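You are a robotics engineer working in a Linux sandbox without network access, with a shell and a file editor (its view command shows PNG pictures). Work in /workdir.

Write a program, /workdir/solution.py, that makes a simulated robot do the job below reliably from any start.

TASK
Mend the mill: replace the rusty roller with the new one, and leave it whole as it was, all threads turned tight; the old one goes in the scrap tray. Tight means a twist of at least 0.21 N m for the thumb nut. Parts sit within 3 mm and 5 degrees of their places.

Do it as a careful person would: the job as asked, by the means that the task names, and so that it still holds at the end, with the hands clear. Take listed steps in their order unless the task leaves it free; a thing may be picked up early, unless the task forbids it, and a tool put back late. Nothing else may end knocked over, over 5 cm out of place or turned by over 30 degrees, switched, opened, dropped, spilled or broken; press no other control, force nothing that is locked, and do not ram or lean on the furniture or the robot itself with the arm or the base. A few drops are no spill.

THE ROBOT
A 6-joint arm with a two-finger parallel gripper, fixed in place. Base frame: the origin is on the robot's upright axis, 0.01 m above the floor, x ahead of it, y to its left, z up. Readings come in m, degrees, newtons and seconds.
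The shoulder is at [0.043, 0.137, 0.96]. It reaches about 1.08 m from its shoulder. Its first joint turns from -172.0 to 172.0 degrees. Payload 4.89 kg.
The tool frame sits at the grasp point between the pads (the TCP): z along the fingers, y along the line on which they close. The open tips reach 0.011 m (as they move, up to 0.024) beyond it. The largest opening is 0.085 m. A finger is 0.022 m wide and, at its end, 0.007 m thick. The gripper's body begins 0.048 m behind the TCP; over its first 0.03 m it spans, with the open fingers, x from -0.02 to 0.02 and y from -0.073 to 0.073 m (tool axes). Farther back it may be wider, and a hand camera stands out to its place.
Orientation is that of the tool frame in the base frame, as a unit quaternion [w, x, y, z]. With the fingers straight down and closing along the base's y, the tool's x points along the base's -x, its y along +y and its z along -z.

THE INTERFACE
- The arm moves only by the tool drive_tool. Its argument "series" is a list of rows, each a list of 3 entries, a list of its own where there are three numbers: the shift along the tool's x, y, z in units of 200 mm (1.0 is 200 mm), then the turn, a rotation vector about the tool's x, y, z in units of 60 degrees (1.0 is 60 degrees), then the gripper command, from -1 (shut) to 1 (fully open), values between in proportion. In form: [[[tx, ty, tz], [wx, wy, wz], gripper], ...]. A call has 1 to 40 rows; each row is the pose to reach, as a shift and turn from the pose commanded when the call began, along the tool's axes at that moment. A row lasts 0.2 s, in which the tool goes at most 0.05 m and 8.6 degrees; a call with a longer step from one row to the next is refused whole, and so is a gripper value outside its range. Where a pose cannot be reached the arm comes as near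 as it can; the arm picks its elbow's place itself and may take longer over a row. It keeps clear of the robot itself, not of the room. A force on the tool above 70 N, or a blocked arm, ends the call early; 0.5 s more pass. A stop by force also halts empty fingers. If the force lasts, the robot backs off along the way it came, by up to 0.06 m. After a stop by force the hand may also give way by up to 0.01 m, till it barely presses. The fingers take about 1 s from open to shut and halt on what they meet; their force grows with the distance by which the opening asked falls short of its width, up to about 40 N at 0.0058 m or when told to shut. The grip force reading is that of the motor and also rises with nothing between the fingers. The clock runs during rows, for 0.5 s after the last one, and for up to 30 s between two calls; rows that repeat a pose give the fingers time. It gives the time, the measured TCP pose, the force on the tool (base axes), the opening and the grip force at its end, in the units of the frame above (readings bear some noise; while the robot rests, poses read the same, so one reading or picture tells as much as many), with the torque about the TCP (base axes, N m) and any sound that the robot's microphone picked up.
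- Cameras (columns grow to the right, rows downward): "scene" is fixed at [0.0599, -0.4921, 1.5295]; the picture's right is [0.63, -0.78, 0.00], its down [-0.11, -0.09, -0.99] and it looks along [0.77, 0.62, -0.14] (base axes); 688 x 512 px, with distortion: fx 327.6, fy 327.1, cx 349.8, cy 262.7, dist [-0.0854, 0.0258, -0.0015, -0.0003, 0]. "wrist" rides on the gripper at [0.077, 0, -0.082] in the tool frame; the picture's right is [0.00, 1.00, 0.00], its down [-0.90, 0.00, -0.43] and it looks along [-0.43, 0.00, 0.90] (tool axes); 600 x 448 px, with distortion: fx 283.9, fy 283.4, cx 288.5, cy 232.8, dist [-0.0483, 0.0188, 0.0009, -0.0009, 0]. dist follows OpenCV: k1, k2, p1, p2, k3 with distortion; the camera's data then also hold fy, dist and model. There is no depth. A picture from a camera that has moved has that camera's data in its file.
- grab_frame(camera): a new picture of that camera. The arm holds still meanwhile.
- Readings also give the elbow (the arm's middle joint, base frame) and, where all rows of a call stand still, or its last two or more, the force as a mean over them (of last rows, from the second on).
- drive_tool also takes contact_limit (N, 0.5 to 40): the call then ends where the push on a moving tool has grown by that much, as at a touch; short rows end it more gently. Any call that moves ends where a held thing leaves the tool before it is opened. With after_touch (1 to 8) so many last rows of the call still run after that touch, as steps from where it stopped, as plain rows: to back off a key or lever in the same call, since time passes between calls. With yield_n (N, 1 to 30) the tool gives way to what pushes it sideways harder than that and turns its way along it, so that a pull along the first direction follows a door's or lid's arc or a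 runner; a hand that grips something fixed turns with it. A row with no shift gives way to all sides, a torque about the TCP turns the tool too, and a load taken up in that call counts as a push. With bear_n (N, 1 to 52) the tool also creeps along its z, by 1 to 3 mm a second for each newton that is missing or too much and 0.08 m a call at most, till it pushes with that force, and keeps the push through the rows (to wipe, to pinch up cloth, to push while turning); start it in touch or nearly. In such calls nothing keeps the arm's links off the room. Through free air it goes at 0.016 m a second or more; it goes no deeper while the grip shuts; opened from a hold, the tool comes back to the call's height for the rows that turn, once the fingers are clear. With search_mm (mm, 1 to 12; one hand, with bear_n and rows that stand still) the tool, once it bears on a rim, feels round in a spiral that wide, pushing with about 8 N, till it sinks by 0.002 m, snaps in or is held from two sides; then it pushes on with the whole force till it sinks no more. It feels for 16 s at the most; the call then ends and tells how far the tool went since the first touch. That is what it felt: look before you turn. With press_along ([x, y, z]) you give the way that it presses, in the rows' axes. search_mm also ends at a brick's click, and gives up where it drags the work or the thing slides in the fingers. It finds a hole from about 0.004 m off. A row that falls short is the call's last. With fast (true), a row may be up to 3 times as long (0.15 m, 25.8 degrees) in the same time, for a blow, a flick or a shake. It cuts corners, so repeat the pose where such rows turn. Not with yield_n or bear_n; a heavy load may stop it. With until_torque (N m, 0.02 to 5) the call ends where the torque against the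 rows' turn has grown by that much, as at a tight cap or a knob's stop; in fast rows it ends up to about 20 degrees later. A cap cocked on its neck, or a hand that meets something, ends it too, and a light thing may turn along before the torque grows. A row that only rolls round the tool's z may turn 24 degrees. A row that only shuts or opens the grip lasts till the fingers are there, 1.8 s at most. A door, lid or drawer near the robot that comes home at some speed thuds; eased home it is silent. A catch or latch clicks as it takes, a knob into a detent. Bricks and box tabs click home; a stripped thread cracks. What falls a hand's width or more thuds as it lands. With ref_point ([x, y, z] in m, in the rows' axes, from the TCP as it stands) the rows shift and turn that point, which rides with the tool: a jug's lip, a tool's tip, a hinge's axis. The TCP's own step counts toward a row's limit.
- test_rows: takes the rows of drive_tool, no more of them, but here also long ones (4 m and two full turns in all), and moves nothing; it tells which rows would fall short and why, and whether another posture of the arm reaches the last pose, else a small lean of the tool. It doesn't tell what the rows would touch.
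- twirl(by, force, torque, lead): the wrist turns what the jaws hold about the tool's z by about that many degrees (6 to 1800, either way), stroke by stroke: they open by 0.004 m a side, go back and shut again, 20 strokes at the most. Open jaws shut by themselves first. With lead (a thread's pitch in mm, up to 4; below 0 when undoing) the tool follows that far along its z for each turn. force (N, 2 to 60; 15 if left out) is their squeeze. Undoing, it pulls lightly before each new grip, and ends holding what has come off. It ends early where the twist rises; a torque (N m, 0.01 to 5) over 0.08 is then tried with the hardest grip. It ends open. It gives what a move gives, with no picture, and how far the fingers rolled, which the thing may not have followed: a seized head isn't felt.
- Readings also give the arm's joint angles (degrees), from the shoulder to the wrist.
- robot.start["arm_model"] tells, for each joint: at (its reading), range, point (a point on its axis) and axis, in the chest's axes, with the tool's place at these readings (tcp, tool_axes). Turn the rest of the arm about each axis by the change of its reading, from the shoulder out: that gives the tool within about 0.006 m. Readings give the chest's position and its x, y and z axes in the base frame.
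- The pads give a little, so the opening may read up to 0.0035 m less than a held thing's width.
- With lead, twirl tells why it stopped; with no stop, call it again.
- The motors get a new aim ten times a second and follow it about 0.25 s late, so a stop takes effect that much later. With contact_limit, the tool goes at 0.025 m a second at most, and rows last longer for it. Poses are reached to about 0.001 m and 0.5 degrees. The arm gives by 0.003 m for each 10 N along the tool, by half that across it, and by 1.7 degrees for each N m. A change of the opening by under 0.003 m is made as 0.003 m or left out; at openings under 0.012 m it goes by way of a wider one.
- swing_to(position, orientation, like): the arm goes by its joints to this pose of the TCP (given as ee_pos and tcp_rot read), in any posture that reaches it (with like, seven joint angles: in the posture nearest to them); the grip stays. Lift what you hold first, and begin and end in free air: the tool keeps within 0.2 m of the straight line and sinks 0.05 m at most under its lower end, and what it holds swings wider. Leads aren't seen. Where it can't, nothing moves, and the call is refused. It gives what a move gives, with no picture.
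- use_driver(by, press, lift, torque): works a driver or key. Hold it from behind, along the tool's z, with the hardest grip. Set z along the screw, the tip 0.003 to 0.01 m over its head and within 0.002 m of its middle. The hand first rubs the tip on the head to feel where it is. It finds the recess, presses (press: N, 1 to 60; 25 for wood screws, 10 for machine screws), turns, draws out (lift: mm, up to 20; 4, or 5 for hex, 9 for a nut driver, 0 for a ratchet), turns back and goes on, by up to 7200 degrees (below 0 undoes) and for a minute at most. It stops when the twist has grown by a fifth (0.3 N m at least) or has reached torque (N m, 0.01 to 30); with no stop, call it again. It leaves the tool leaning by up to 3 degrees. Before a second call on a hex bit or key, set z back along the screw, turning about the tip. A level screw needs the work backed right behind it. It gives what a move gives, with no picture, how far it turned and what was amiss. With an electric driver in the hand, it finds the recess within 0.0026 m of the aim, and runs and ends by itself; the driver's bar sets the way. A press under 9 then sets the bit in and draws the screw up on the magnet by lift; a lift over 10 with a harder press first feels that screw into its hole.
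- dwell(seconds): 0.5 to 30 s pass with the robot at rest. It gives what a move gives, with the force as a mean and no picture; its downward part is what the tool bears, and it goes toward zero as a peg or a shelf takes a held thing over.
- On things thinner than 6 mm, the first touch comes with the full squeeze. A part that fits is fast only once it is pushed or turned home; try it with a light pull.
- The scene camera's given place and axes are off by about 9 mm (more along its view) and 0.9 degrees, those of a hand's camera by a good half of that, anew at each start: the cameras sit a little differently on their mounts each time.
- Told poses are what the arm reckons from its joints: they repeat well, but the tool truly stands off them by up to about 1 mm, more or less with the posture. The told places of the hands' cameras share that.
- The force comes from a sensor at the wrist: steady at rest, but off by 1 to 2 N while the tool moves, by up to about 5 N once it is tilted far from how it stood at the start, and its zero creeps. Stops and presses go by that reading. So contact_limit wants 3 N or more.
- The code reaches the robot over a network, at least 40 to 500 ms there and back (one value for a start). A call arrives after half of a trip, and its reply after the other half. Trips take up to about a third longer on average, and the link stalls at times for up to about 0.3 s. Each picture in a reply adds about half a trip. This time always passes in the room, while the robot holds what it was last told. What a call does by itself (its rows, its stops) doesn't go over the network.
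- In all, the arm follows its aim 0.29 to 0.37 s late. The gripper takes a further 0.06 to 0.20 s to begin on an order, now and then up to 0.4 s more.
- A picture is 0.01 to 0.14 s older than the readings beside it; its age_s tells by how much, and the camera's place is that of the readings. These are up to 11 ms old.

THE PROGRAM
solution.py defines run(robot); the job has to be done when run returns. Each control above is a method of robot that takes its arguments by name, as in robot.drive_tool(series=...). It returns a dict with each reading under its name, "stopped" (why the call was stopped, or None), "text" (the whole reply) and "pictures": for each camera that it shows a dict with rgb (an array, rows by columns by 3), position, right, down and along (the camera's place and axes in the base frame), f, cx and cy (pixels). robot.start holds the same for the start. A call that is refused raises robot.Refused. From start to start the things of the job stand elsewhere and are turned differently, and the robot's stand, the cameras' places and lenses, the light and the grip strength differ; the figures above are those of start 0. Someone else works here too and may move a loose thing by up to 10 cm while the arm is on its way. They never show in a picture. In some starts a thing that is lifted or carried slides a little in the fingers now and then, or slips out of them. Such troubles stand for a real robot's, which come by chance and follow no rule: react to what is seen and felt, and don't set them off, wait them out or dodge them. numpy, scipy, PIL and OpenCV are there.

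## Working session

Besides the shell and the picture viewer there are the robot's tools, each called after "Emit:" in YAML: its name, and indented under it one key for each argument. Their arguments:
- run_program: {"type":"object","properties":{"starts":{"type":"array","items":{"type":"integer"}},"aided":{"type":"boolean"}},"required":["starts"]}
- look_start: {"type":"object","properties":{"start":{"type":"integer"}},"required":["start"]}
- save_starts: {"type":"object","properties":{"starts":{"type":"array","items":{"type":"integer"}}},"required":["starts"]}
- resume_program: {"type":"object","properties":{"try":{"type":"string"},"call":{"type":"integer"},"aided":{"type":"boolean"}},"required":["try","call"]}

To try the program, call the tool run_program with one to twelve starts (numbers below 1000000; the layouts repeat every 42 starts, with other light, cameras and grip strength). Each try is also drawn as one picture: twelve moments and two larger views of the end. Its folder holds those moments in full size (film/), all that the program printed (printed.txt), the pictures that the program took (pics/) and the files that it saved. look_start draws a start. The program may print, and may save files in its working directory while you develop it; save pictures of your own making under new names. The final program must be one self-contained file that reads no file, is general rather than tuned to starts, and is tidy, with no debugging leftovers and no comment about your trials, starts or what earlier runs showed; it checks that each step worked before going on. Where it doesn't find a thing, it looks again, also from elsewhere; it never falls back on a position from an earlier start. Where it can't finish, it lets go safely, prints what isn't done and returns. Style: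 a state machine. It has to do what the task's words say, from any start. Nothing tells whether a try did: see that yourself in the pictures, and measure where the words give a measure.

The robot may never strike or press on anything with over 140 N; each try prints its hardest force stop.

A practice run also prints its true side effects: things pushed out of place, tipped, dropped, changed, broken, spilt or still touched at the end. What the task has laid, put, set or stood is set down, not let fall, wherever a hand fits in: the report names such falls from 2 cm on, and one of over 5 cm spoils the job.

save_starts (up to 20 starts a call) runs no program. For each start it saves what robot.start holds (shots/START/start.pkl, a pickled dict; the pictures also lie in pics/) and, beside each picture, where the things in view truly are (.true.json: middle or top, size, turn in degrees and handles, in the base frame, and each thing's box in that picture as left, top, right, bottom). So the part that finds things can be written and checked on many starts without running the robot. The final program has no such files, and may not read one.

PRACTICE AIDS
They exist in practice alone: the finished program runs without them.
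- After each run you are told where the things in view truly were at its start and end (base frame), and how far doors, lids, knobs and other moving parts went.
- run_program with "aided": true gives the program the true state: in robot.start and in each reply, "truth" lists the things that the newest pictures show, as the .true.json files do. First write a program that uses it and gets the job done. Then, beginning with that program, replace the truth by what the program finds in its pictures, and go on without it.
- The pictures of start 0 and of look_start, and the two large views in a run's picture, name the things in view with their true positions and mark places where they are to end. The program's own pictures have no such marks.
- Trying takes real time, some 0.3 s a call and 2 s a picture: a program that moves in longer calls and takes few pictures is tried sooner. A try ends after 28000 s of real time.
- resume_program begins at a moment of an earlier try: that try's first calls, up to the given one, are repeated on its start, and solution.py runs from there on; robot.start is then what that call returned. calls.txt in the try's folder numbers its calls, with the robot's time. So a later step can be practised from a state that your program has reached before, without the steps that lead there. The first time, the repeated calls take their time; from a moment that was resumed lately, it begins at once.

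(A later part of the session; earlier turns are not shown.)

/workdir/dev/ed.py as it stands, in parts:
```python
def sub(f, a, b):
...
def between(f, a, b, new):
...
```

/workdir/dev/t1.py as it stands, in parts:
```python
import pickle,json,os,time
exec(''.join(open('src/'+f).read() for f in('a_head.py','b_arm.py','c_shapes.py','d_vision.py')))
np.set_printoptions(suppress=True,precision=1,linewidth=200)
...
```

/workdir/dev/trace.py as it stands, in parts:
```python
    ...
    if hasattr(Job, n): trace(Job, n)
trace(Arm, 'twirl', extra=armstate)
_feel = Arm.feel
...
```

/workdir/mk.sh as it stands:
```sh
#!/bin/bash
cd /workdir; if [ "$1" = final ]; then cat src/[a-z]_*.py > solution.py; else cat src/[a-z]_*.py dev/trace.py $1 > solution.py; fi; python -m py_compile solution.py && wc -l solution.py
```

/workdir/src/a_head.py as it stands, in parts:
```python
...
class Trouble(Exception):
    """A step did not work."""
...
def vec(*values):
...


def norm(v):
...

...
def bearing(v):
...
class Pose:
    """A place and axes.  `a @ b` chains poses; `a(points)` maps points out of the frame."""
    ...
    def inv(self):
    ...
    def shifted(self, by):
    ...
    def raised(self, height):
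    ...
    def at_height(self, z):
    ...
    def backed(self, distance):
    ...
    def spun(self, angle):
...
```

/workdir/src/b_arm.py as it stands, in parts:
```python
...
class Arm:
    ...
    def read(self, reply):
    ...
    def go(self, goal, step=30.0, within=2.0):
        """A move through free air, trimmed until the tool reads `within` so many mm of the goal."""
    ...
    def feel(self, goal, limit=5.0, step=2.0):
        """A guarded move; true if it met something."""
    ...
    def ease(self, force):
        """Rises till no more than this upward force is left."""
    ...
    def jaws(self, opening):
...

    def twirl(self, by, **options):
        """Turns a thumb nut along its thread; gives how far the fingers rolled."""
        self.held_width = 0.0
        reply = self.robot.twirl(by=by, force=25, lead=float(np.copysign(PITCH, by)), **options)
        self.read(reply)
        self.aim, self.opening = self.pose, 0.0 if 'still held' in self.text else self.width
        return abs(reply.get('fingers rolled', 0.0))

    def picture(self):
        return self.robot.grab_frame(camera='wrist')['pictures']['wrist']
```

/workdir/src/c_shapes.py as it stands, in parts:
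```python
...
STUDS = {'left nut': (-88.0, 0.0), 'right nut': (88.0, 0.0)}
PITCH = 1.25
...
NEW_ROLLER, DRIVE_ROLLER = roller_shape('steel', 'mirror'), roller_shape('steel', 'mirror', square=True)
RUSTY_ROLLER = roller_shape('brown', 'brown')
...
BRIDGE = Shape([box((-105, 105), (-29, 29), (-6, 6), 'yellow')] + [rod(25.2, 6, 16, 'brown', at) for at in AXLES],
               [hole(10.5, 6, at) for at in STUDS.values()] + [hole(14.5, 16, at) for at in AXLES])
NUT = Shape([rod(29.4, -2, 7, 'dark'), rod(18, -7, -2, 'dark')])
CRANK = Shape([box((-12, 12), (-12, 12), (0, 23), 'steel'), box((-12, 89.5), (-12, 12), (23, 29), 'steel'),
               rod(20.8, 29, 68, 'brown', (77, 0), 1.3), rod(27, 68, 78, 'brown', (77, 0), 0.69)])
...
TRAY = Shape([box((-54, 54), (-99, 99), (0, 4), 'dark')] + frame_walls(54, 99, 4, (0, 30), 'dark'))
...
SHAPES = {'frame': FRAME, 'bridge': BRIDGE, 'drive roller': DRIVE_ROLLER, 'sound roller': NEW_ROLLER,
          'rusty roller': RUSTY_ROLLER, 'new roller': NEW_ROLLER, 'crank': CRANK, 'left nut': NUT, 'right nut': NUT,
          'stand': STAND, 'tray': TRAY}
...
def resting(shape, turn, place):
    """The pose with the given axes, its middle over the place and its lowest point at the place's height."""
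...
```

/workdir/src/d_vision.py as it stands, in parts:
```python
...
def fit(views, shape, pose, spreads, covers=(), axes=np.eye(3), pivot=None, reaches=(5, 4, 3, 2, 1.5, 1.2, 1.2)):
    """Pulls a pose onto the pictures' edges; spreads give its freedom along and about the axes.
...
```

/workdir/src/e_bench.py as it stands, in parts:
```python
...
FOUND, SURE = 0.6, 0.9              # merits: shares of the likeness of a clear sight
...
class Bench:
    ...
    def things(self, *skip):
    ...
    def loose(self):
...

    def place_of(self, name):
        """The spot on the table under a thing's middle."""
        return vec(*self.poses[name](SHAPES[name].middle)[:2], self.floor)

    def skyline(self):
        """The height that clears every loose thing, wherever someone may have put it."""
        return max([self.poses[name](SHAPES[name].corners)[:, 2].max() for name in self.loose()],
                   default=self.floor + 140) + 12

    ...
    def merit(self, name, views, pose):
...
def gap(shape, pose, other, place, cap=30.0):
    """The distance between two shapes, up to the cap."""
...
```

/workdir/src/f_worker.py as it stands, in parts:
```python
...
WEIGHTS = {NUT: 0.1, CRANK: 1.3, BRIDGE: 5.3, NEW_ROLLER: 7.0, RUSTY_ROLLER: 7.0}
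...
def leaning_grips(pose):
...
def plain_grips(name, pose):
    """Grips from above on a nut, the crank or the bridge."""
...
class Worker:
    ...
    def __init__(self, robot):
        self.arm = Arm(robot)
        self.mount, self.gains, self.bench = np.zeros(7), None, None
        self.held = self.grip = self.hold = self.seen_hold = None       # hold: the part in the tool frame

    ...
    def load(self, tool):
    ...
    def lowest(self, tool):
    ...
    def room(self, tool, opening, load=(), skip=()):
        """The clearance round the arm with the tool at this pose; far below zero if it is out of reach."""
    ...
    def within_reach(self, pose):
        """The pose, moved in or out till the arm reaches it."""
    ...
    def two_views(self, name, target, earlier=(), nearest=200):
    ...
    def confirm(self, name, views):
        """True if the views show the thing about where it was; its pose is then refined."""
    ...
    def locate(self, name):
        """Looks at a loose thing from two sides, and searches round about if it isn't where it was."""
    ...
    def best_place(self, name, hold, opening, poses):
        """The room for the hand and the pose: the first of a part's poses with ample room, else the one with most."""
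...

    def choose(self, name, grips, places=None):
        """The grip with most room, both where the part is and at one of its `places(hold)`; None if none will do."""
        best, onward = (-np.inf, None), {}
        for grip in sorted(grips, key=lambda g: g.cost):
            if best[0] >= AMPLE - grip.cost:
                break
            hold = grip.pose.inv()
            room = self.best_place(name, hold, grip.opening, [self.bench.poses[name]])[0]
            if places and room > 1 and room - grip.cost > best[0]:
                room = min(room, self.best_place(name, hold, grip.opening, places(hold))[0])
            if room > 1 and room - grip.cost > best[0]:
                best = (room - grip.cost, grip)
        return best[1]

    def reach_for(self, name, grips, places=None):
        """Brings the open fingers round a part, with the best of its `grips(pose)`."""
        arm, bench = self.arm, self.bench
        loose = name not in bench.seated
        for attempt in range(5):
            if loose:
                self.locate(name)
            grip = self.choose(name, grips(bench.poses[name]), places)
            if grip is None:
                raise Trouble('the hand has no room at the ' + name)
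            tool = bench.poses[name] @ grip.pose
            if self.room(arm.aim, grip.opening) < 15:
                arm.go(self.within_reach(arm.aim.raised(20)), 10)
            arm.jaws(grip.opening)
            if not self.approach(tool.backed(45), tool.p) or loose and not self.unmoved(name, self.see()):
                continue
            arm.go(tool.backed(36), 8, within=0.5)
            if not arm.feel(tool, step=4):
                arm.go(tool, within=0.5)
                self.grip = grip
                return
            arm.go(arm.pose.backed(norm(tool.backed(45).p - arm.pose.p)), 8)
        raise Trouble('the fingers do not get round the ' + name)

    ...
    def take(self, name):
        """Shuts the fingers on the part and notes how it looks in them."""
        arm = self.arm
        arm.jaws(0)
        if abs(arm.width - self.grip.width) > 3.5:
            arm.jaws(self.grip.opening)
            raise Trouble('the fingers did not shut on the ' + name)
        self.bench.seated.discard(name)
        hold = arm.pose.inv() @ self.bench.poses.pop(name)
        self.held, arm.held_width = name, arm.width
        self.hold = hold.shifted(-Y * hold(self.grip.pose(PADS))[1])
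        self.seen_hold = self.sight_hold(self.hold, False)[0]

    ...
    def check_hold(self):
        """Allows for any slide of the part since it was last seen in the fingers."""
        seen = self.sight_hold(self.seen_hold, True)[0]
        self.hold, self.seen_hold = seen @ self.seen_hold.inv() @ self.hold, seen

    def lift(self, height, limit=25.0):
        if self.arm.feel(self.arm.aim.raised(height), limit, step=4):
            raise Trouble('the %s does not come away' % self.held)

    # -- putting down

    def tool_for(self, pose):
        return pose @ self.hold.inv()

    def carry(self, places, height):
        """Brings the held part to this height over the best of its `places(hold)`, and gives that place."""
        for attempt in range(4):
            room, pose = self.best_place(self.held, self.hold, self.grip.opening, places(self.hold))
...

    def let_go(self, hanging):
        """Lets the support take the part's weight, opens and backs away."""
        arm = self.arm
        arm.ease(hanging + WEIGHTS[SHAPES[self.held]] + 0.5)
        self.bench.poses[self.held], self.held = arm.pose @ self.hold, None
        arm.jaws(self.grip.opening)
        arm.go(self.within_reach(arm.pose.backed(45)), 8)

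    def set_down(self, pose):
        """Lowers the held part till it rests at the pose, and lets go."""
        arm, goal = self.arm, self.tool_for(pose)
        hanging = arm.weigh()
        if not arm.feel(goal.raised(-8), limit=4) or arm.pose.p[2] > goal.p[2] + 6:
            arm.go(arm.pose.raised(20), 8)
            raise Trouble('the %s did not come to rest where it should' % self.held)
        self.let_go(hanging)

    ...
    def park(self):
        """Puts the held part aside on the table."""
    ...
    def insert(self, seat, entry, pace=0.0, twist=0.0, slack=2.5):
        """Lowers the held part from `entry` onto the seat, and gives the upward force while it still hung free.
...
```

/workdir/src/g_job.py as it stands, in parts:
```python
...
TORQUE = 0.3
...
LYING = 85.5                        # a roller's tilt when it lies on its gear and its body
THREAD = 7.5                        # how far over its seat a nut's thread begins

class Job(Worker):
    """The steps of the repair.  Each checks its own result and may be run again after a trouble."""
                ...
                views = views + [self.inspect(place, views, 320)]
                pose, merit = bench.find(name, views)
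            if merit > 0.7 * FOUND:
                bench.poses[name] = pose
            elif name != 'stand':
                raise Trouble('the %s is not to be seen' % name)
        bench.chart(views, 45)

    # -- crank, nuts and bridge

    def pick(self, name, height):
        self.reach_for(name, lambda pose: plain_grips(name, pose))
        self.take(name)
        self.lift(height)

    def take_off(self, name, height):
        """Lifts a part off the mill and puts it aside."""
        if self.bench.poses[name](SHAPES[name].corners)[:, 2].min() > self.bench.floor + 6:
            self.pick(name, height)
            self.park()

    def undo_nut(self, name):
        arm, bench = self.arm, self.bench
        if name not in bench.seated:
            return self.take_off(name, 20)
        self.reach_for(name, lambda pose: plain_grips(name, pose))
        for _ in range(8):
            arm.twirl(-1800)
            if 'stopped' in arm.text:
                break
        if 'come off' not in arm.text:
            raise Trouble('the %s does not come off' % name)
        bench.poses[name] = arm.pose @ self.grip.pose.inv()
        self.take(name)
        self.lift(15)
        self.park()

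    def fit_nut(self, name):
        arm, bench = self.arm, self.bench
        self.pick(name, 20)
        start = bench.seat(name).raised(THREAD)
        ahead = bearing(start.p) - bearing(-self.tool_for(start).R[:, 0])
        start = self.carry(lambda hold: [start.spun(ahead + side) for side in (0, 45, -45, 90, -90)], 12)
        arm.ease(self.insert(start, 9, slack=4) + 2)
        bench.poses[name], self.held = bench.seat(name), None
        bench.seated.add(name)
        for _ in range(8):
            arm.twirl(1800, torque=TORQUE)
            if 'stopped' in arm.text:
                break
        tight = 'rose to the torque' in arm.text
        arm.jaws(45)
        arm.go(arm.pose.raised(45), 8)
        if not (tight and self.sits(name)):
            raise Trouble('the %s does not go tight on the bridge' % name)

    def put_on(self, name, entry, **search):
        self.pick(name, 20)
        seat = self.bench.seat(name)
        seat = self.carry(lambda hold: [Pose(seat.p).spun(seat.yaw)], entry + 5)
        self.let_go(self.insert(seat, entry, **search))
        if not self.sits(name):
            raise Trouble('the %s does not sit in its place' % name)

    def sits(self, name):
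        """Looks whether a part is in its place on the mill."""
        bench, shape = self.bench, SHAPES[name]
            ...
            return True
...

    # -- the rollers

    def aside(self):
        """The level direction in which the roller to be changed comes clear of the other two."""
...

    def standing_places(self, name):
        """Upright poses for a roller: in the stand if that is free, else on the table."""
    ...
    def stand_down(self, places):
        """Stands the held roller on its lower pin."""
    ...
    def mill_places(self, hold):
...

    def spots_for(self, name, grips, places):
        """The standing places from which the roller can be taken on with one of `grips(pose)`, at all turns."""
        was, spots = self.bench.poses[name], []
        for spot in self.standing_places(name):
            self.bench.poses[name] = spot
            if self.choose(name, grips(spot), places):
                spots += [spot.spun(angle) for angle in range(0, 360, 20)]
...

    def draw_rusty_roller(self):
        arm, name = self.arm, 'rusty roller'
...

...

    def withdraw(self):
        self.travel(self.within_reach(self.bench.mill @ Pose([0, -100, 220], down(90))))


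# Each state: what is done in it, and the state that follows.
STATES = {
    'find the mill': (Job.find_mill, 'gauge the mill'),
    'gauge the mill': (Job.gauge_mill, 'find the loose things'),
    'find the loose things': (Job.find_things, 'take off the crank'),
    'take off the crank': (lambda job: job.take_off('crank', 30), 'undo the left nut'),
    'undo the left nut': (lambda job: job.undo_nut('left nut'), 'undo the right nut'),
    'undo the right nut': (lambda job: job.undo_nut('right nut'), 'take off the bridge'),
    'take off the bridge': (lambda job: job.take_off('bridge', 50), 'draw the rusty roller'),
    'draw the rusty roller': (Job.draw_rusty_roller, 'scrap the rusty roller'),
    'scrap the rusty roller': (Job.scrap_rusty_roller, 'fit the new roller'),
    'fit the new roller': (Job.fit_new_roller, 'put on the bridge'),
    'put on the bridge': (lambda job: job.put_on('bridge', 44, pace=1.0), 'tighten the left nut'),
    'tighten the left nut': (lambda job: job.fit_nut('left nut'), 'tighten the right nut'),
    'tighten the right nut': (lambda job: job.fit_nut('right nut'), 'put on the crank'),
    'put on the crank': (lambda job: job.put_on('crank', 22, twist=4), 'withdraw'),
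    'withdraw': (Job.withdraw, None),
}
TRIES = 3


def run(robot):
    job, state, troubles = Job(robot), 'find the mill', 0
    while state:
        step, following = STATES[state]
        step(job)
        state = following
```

View /workdir/runs/022_start24/film.png

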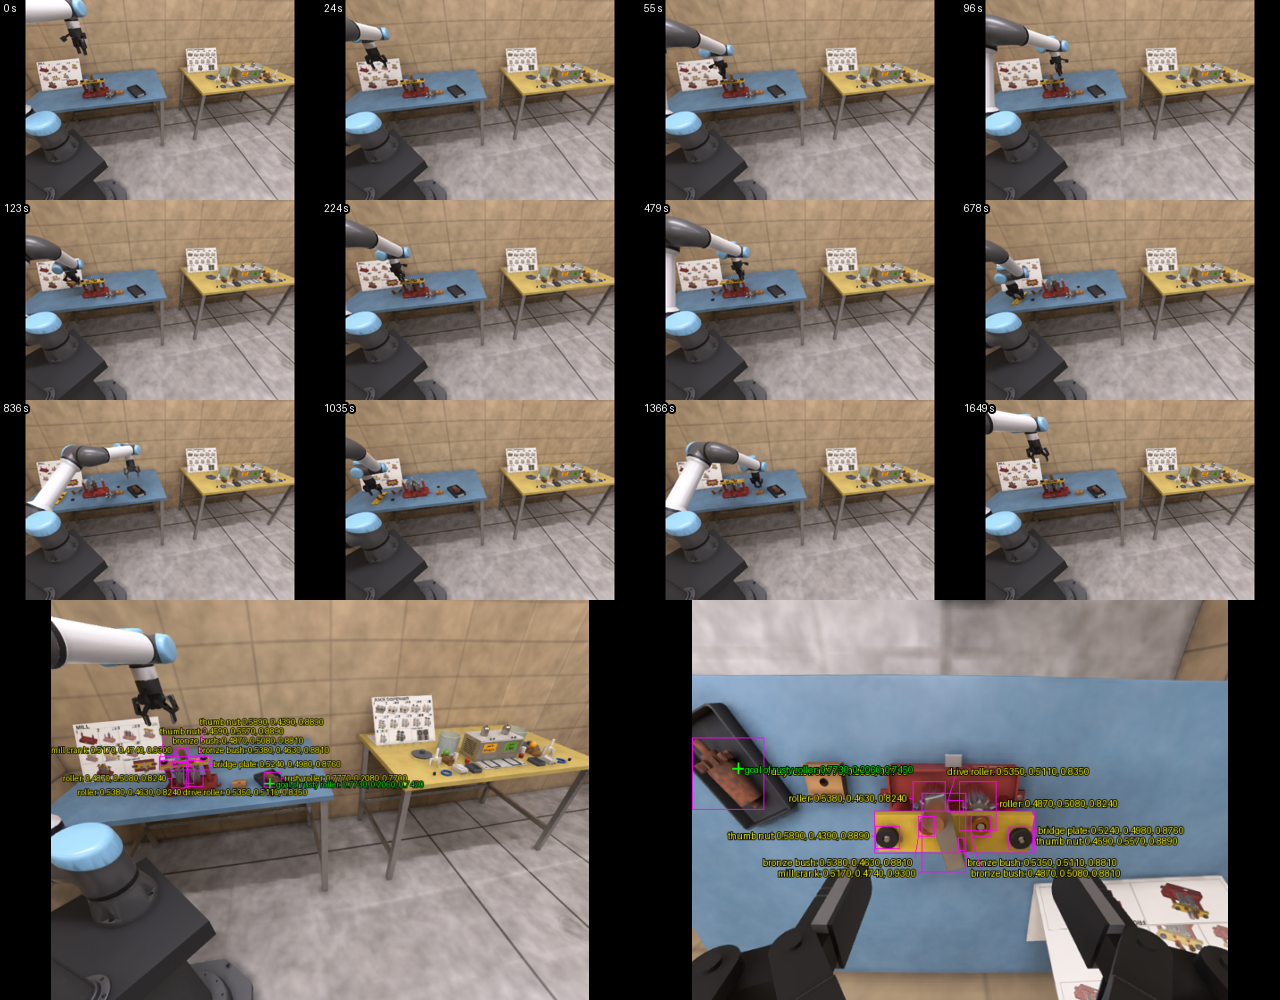

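```bash
cd /workdir && ls runs | tr '\n' ' '; ls shots | tr '\n' ' '; cat summ.py; python - <<'E'
import json,glob
f=glob.glob('/workdir/shots/10/pics/*.true.json'); print(f); print(open(f[0]).read()[:2500])
E
```

```text
002_start1 005_start1 006_start1 007_start1 008_start1 009_start1 010_start1 011_start1 012_start1 013_start1 014_start1 015_start1 016_start1 017_start10 017_start18 017_start21 017_start22 017_start24 017_start26 017_start27 017_start35 017_start4 017_start40 017_start41 017_start8 018_start18 019_start1 020_start1 021_start1 022_start1 022_start24 0 1 10 102 106 108 11 110 12 13 14 15 16 17 18 19 2 20 21 22 23 24 25 26 27 28 29 3 30 31 32 33 34 35 36 37 38 39 4 40 41 42 43 5 52 6 60 64 66 68 7 8 9 94 import json,pickle,glob,os,numpy as np
for s in list(range(40,200)):
    if not os.path.exists(f'shots/{s}'): continue
    d=pickle.load(open(f'shots/{s}/start.pkl','rb'))
    th={}
    for c in ('scene','wrist'):
        for t in json.load(open(f'shots/{s}/pics/000_{c}.true.json'))['things']:
            th[(t['name'],tuple(t.get('centre',t.get('top'))))]=t
    th=list(th.values())
    b=[t for t in th if t['name']=='bridge plate']
    print('---',s,'ee',d['ee_pos'],d['tcp_rot'],'cam',d['pictures']['scene']['position'], d['pictures']['wrist']['rgb'].shape,d['pictures']['wrist']['f'])
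    if not b: print('no bridge',[t['name'] for t in th]);continue
    b=b[0];a=np.radians(b['yaw']);R=np.array([[np.cos(a),np.sin(a),0],[-np.sin(a),np.cos(a),0],[0,0,1]])
    print('bridge',b['centre'],b['yaw'],b['size'],'r %.2f az %.0f'%(np.hypot(*b['centre'][:2]),np.degrees(np.arctan2(b['centre'][1],b['centre'][0]))))
    print('; '.join('%s %s %d'%(t['name'],np.round(1000*R@(np.array(t.get('centre',t.get('top')))-b['centre'])).astype(int),(t['yaw']-b['yaw']+180)%360-180) for t in th if t['name'] not in('bridge plate','bronze bush')))
['/workdir/shots/10/pics/000_wrist.true.json', '/workdir/shots/10/pics/000_scene.true.json']
{"time_s": 0.0, "things": [{"name": "drive roller", "centre": [0.537, 0.556, 0.831], "size": [0.054, 0.054, 0.157], "yaw": -26.0, "tilt": 0, "foot_top_z": [0.752, 0.909]}, {"name": "roller", "centre": [0.489, 0.553, 0.82], "size": [0.054, 0.054, 0.136], "yaw": -41.0, "tilt": 0, "foot_top_z": [0.752, 0.888], "box": [299, 255, 324, 303]}, {"name": "roller", "centre": [0.806, 0.313, 0.778], "size": [0.054, 0.054, 0.136], "yaw": 75.0, "tilt": 64, "foot_top_z": [0.715, 0.842], "box": [193, 348, 230, 397]}, {"name": "bridge plate", "centre": [0.526, 0.543, 0.872], "size": [0.21, 0.058, 0.012], "yaw": -41.0, "tilt": 0, "foot_top_z": [0.866, 0.878], "box": [259, 264, 364, 354]}, {"name": "bronze bush", "centre": [0.537, 0.556, 0.877], "size": [0.025, 0.025, 0.022], "yaw": -41.0, "tilt": 0, "foot_top_z": [0.866, 0.888], "box": [308, 314, 324, 322]}, {"name": "bronze bush", "centre": [0.489, 0.553, 0.877], "size": [0.025, 0.025, 0.022], "yaw": -41.0, "tilt": 0, "foot_top_z": [0.866, 0.888], "box": [307, 292, 324, 308]}, {"name": "bronze bush", "centre": [0.54, 0.508, 0.877], "size": [0.025, 0.025, 0.022], "yaw": -41.0, "tilt": 0, "foot_top_z": [0.866, 0.888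]}, {"name": "mill crank", "centre": [0.519, 0.519, 0.926], "size": [0.103, 0.026, 0.078], "yaw": -116.0, "tilt": 3, "foot_top_z": [0.884, 0.967], "box": [264, 309, 327, 346]}, {"name": "thumb nut", "centre": [0.459, 0.601, 0.885], "size": [0.029, 0.029, 0.014], "yaw": -41.0, "tilt": 0, "foot_top_z": [0.878, 0.892], "box": [337, 278, 356, 296]}, {"name": "thumb nut", "centre": [0.592, 0.485, 0.885], "size": [0.029, 0.029, 0.014], "yaw": -41.0, "tilt": 0, "foot_top_z": [0.878, 0.892], "box": [268, 339, 285, 354]}, {"name": "rusty roller", "centre": [0.54, 0.508, 0.82], "size": [0.054, 0.054, 0.136], "yaw": -41.0, "tilt": 0, "foot_top_z": [0.752, 0.888], "box": [275, 277, 299, 313]}]}
```

```bash
cd /workdir && cp -r src /tmp/src_022 && cat > /tmp/e1.py <<'E'
exec(open('/workdir/dev/ed.py').read())
# ---- bench
sub('e_bench.py', '''    def place_of(self, name):''', '''    def mounted(self, name):
        """True if a part of the mill stands in line with its seat, be it home or not."""
        if name in ('stand', 'tray'):
            return False
        error = self.seat(name).inv() @ self.poses[name]
        return norm(error.p[:2]) < 8 and error.p[2] > -4 and error.tilt < 20

    def height_of(self, name):
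        """How far over the table a thing's lowest point is."""
        return self.poses[name](SHAPES[name].corners)[:, 2].min() - self.floor

    def place_of(self, name):''')
sub('e_bench.py', '''        return max([self.poses[name](SHAPES[name].corners)[:, 2].max() for name in self.loose()],
                   default=self.floor + 140) + 12''', '''        tops = [self.poses[name](SHAPES[name].corners)[:, 2].max() for name in self.loose() if self.height_of(name) < 40]
        return max(tops, default=self.floor + 140) + 12''')
# ---- worker
sub('f_worker.py', "best, onward = (-np.inf, None), {}", "best = (-np.inf, None)")
sub('f_worker.py', '''        self.held = self.grip = self.hold = self.seen_hold = None       # hold: the part in the tool frame''',
'''        self.held = self.grip = self.taken_from = None
        self.hold = self.seen_hold = None                   # the held part in the tool frame, as reckoned and as seen''')
sub('f_worker.py', '''        hold = arm.pose.inv() @ self.bench.poses.pop(name)
''', '''        self.taken_from = self.bench.poses.pop(name)
        hold = arm.pose.inv() @ self.taken_from
''')
between('f_worker.py', "    def lift(self, height", "    # -- putting down", '''    def lift(self, height):
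        """Raises the part just taken; if it sticks, it is left where it was."""
        arm, name, start = self.arm, self.held, self.arm.aim
        if arm.feel(start.raised(height), limit=25, step=4):
            arm.feel(start, limit=40)
            self.release()
            raise Trouble('the %s does not come away' % name)

''')
between('f_worker.py', "    def let_go(self, hanging)", "    def set_down", '''    def release(self):
        arm = self.arm
        self.bench.poses[self.held], self.held = arm.pose @ self.hold, None
        arm.jaws(self.grip.opening)
        arm.go(self.within_reach(arm.pose.backed(45)), 8)

    def let_go(self, hanging):
        """Lets the support take the part's weight, opens and backs away."""
        self.arm.ease(hanging + WEIGHTS[SHAPES[self.held]] + 0.5)
        self.release()

''')
open('/workdir/src/f_worker.py', 'a').write('''
    # -- after a trouble

    def get_clear(self):
        """Backs out and rises by feel, till hand and load are in free air."""
        arm = self.arm
        arm.aim = arm.pose
        for step in range(10):
            if self.room(arm.aim, arm.width, self.load(arm.aim)) > 15 and self.lowest(arm.aim) > self.bench.floor + 40:
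                break
            goal = arm.aim.raised(20) if self.held or step > 1 else arm.aim.backed(20)
            arm.feel(self.within_reach(goal), limit=20, step=5)

    def find_fallen(self):
        """Finds the part that has slipped out: back where it was taken from, on its seat, or somewhere below."""
        bench, name, last = self.bench, self.held, self.arm.pose @ self.hold
        shape, self.held, self.arm.held_width = SHAPES[name], None, 0.0
        near = [pose for pose in (self.taken_from, bench.seat(name)) if norm((pose.p - last.p)[:2]) < 12]
        fallen = resting(shape, last.R, vec(*last(shape.middle)[:2], bench.floor))
        bench.poses[name] = (near + [fallen])[0]
        self.get_clear()
        if near and self.confirm(name, self.two_views(name, near[0](shape.middle))):
            return
        bench.poses[name] = fallen
        self.locate(name)
''')
# ---- job
between('g_job.py', "    # -- crank, nuts and bridge", "    # -- the rollers", '''    # -- crank, nuts and bridge

    def pick(self, name):
        """Takes up a part, off the mill or from where it lies."""
        self.reach_for(name, lambda pose: plain_grips(name, pose))
        mounted = self.bench.mounted(name)
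        if mounted and name in STUDS:
            if 'come off' not in self.arm.twirl(-1):
                self.arm.jaws(self.grip.opening)
                raise Trouble('the %s does not come off' % name)
            self.bench.poses[name] = self.arm.pose @ self.grip.pose.inv()
        self.take(name)
        self.lift(ENTRY[SHAPES[name]] + 7 if mounted else 20)

    def take_off(self, name):
        if self.bench.height_of(name) > 6:
            self.pick(name)
            self.put_aside()

    def put_aside(self):
        name = self.held
        if 'roller' in name:
            self.stand_down(lambda hold: [spot.spun(a) for spot in self.standing_places(name) for a in range(0, 360, 20)])
        else:
            self.park()

    def fit_nut(self, name):
        arm, bench = self.arm, self.bench
        self.pick(name)
        start = bench.seat(name).raised(THREAD)
        ahead = bearing(start.p) - bearing(-self.tool_for(start).R[:, 0])
        start = self.carry(lambda hold: [start.spun(ahead + side) for side in (0, 45, -45, 90, -90)], 12)
        arm.ease(self.insert(start, ENTRY[NUT], slack=4) + 2)
        bench.poses[name], self.held = start, None
        arm.jaws(self.grip.opening)
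        arm.go(start @ self.grip.pose, 4, within=0.5)
        tight = 'rose to the torque' in arm.twirl(1, torque=TORQUE)
        arm.jaws(self.grip.opening)
        arm.go(arm.pose.raised(45), 8)
        if not (self.sits(name) and tight):
            raise Trouble('the %s does not go tight on the bridge' % name)

    def put_on(self, name, **search):
        self.pick(name)
        seat, entry = self.bench.seat(name), ENTRY[SHAPES[name]]
        seat = self.carry(lambda hold: [Pose(seat.p).spun(seat.yaw)], entry + 5)
        self.let_go(self.insert(seat, entry, **search))
        if not self.sits(name):
            raise Trouble('the %s does not sit in its place' % name)

    def sits(self, name):
        """Looks whether a part is in its place on the mill."""
        bench, shape = self.bench, SHAPES[name]
        seat = bench.seat(name)
        views = self.two_views(name, seat(Z * shape.high[2] * 0.7), nearest=160)
        pose = fit(views, shape, seat, [3, 3, 3, 3, 3, 5], bench.things(name))[0]
        error = seat.inv() @ pose
        if (bench.merit(name, views, pose) > FOUND and norm(error.p) < 2.5 and error.tilt < 4.5
                and (shape is NUT or abs(error.yaw) < (12 if shape is NEW_ROLLER else 4.5))):
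            bench.poses[name] = seat
            bench.seated.add(name)
            return True
        bench.seated.discard(name)
        return False

''')
sub('g_job.py', "THREAD = 7.5 ", "ENTRY = {CRANK: 22, BRIDGE: 44, NUT: 9}     # how far a part is lifted till it comes free\nTHREAD = 7.5 ")
between('g_job.py', "    def draw_rusty_roller", "    def withdraw", '''    def pick_roller(self, name, places=None):
        """Takes a standing roller by its journal; from its socket it is led out round the drive roller's gear."""
        arm = self.arm
        self.reach_for(name, leaning_grips, places)
        mounted = self.bench.mounted(name)
        self.take(name)
        self.lift(19 if mounted else 25)
        if mounted:
            arm.go(arm.aim.shifted(6 * self.aside() + 2 * Z), 3)
            arm.go(arm.aim.raised(14), 5)
            arm.go(arm.aim.shifted(20 * self.aside()), 5)

    def clear_tray(self):
        """A new roller that lies in or against the tray is stood up elsewhere."""
        poses = self.bench.poses
        if 'new roller' in self.bench.loose() and gap(NEW_ROLLER, poses['new roller'], TRAY, poses['tray']) < 8:
            self.stand_up('new roller')

    def draw_rusty_roller(self):
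        name = 'rusty roller'
        if self.bench.mounted(name):
            self.pick_roller(name)
            self.stand_down(lambda hold: self.spots_for(name, body_grips, self.tray_places))

    def scrap_rusty_roller(self):
        name = 'rusty roller'
        if self.scrapped():
            return
        self.clear_tray()
        self.reach_for(name, body_grips, self.tray_places)
        self.take(name)
        self.lift(25)
        self.set_down(self.carry(self.tray_places, 30))
        if not self.scrapped():
            raise Trouble('the rusty roller does not lie in the tray')

    def scrapped(self):
        corners = self.locate('tray').inv()(self.locate('rusty roller')(RUSTY_ROLLER.corners))
        return bool((abs(corners) < TRAY.high + 40 * Z).all())

    def stand_up(self, name):
        """Takes a roller by its body and stands it where its journal is free for the fingers."""
        def spots(hold):
            return self.spots_for(name, leaning_grips, self.mill_places)

        known = spots(None)
        self.reach_for(name, body_grips, lambda hold: known)
        self.take(name)
        self.lift(25)
        self.stand_down(spots)

    def fit_new_roller(self):
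        arm, name = self.arm, 'new roller'
        if self.locate(name).tilt > 10 or not self.choose(name, leaning_grips(None), self.mill_places):
            self.stand_up(name)
        self.pick_roller(name, self.mill_places)
        seat = self.best_place(name, self.hold, self.grip.opening, self.mill_places(self.hold))[1]
        self.carry(lambda hold: [seat.shifted(26 * self.aside() + 20 * Z)], 13)
        arm.go(self.tool_for(seat.shifted(5 * self.aside()).raised(33)), 5)
        arm.go(self.tool_for(seat.shifted(5 * self.aside()).raised(19)), 5)
        self.let_go(self.insert(seat, 16, pace=1.5, twist=5, slack=4))
        if not self.sits(name):
            raise Trouble('the new roller does not stand in its socket')

    # -- ending

    def recover(self, trouble):
        """Leaves the hand empty and in free air, with every part accounted for."""
        if self.bench is None:
            self.arm.aim = self.arm.pose
            self.arm.feel(self.within_reach(self.arm.pose.at_height(1130)), limit=20, step=5)
        elif isinstance(trouble, Slipped):
            self.find_fallen()
        else:
            self.get_clear()
            if self.held:
                self.check_hold()
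                self.put_aside()

''')
between('g_job.py', "    def spots_for", "    def pick_roller", '''    def spots_for(self, name, grips, places):
        """The standing places from which the roller can be taken on with one of `grips(pose)`, at all turns."""
        spots = [spot for spot in self.standing_places(name) if self.choose(name, spot, grips, places)]
        return [spot.spun(angle) for spot in spots for angle in range(0, 360, 20)]

''')
sub('g_job.py', "if self.locate(name).tilt > 10 or not self.choose(name, leaning_grips(None), self.mill_places):",
 "pose = self.locate(name)\n        if pose.tilt > 10 or not self.choose(name, pose, leaning_grips, self.mill_places):")
sub('f_worker.py', '''    def choose(self, name, grips, places=None):
        """The grip with most room, both where the part is and at one of its `places(hold)`; None if none will do."""''',
'''    def choose(self, name, pose, grips, places=None):
        """Of `grips(pose)`, the one with most room, both at the pose and at one of `places(hold)`; None if none will do."""''')
sub('f_worker.py', "for grip in sorted(grips, key", "for grip in sorted(grips(pose), key")
sub('f_worker.py', "grip.opening, [self.bench.poses[name]])[0]", "grip.opening, [pose])[0]")
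sub('f_worker.py', "grip = self.choose(name, grips(bench.poses[name]), places)", "grip = self.choose(name, bench.poses[name], grips, places)")
between('b_arm.py', "    def twirl", "    def picture", '''    def twirl(self, way, **options):
        """Turns a thumb nut on (way 1) or off (way -1) till the robot stops by itself, and gives the reason."""
        self.held_width = 0.0
        for _ in range(6):
            self.read(self.robot.twirl(by=1800 * way, force=25, lead=PITCH * way, **options))
            if 'stopped' in self.text:
                break
        self.aim, self.opening = self.pose, 0.0 if 'still held' in self.text else self.width
        return self.text

''')
between('g_job.py', "# Each state:", None, '''# Each state: what is done in it, and the state that follows.
STATES = {
    'find the mill': (Job.find_mill, 'gauge the mill'),
    'gauge the mill': (Job.gauge_mill, 'find the loose things'),
    'find the loose things': (Job.find_things, 'take off the crank'),
    'take off the crank': (lambda job: job.take_off('crank'), 'undo the left nut'),
    'undo the left nut': (lambda job: job.take_off('left nut'), 'undo the right nut'),
    'undo the right nut': (lambda job: job.take_off('right nut'), 'take off the bridge'),
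    'take off the bridge': (lambda job: job.take_off('bridge'), 'clear the tray'),
    'clear the tray': (Job.clear_tray, 'draw the rusty roller'),
    'draw the rusty roller': (Job.draw_rusty_roller, 'scrap the rusty roller'),
    'scrap the rusty roller': (Job.scrap_rusty_roller, 'fit the new roller'),
    'fit the new roller': (Job.fit_new_roller, 'put on the bridge'),
    'put on the bridge': (lambda job: job.put_on('bridge', pace=1.0), 'tighten the left nut'),
    'tighten the left nut': (lambda job: job.fit_nut('left nut'), 'tighten the right nut'),
    'tighten the right nut': (lambda job: job.fit_nut('right nut'), 'put on the crank'),
    'put on the crank': (lambda job: job.put_on('crank', twist=4), 'check the tray'),
    'check the tray': (Job.scrap_rusty_roller, 'withdraw'),
    'withdraw': (Job.withdraw, None),
}
TRIES = 4


def run(robot):
    job, state, troubles = Job(robot), 'find the mill', []
    while state and len(troubles) < TRIES:
        step, following = STATES[state]
        try:
            if troubles:
                job.recover(troubles[-1])
            step(job)
            state, troubles = following, []
        except (Trouble, robot.Refused) as trouble:
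            print('%s: %s' % (state, trouble))
            troubles.append(trouble)
    if state:
        print('Not done:', state)
''')
E
python /tmp/e1.py && sed -i "s/^trace(Arm, 'twirl', extra=armstate)/_tw = Arm.twirl\ndef tw_(self, *a, **k):\n    n = T['calls']; r = _tw(self, *a, **k); L('twirl', a, T['calls'] - n, armstate(self)); return r\nArm.twirl = tw_/" dev/trace.py && ./mk.sh && W=150 ./lg '022_start1' | sed -n '/== draw/,/== put on the bridge/p' | grep -v "merit .* 2 \["
```

```text
1738 solution.py
155 p25 == draw the rusty roller
155 p25 choose rusty roller [104] . -> grip(h-94 l-55 o60) 
155 p25 choose rusty roller [104] . -> grip(h76 l55 o60) 
155 p25 spots_for rusty roller . . -> [36] 
155 p25 choose rusty roller [72] None -> grip(h120 l-0 o30) 
172 p26 sight rusty roller False shift [-0.5 -0.2 -0.9] turn [0. 0.2 0.1] merit 1.14 w12.0
180 p27 all_as_known . [307.1 703.6 749.2] -> True 
182 p28 sight rusty roller True shift [0. 0. 0.] turn [0. 0. 0.] merit 1.45 w12.0
187 p28 > insert [225.2 -30.1 -128.3] y-2.7 t0.0 13
194 p28 touch [225.8 -30.2 7.2] y-62.7 t0.3 short 7.0 F [-0.4 -0.1 -5.]
194 p28 insert -> -6.19 
197 p28 == scrap the rusty roller
210 p32 choose rusty roller [104] . -> grip(h-93 l-55 o60) 
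215 p33 all_as_known . [306.7 695.3 809.6] -> True 
217 p34 merit rusty roller 1 [225.7 -30.2 -129.1] y-3.3 t0.0 1.61
217 p34 unmoved rusty roller . -> True 
228 p35 sight rusty roller False shift [-0.2 -0.3 -0.7] turn [0.3 0.3 -0.1] merit 1.55 w40.8
233 p36 all_as_known . [418.3 801.2 766.2] -> True 
235 p37 sight rusty roller True shift [0. 0. 0.] turn [0. 0. 0.] merit 1.39 w40.8
242 p37 touch [343.1 2.7 -98.2] y-87.6 t30.4 short 7.2 F [1.8 0. -5.]
257 p41 scrapped -> True 
257 p41 == fit the new roller
263 p43 choose new roller [192] . -> grip(h-0 l-0 o30) 
269 p45 choose new roller [192] . -> grip(h-0 l-0 o30) 
273 p46 merit new roller 1 [98.5 -94.1 -135.3] y10.9 t0.0 1.02
273 p46 unmoved new roller . -> True 
281 p47 sight new roller False shift [-0.9 0.1 -1.] turn [0.4 -0.2 0.1] merit 0.79 w12.0
285 p48 all_as_known . [132.3 687.8 777.2] -> True 
287 p49 sight new roller True shift [0. 0. 0.] turn [0. 0. 0.] merit 1.06 w12.0
290 p49 > insert [34. -17. -120.3] y120.0 t0.0 16
297 p49 touch [33.5 -16.9 17.6] y-60.2 t0.3 short 8.2 F [0.3 -0.6 -5.5]
297 p49 insert -> -6.14 
308 p51 sits new roller -> True 
308 p51 == put on the bridge
```

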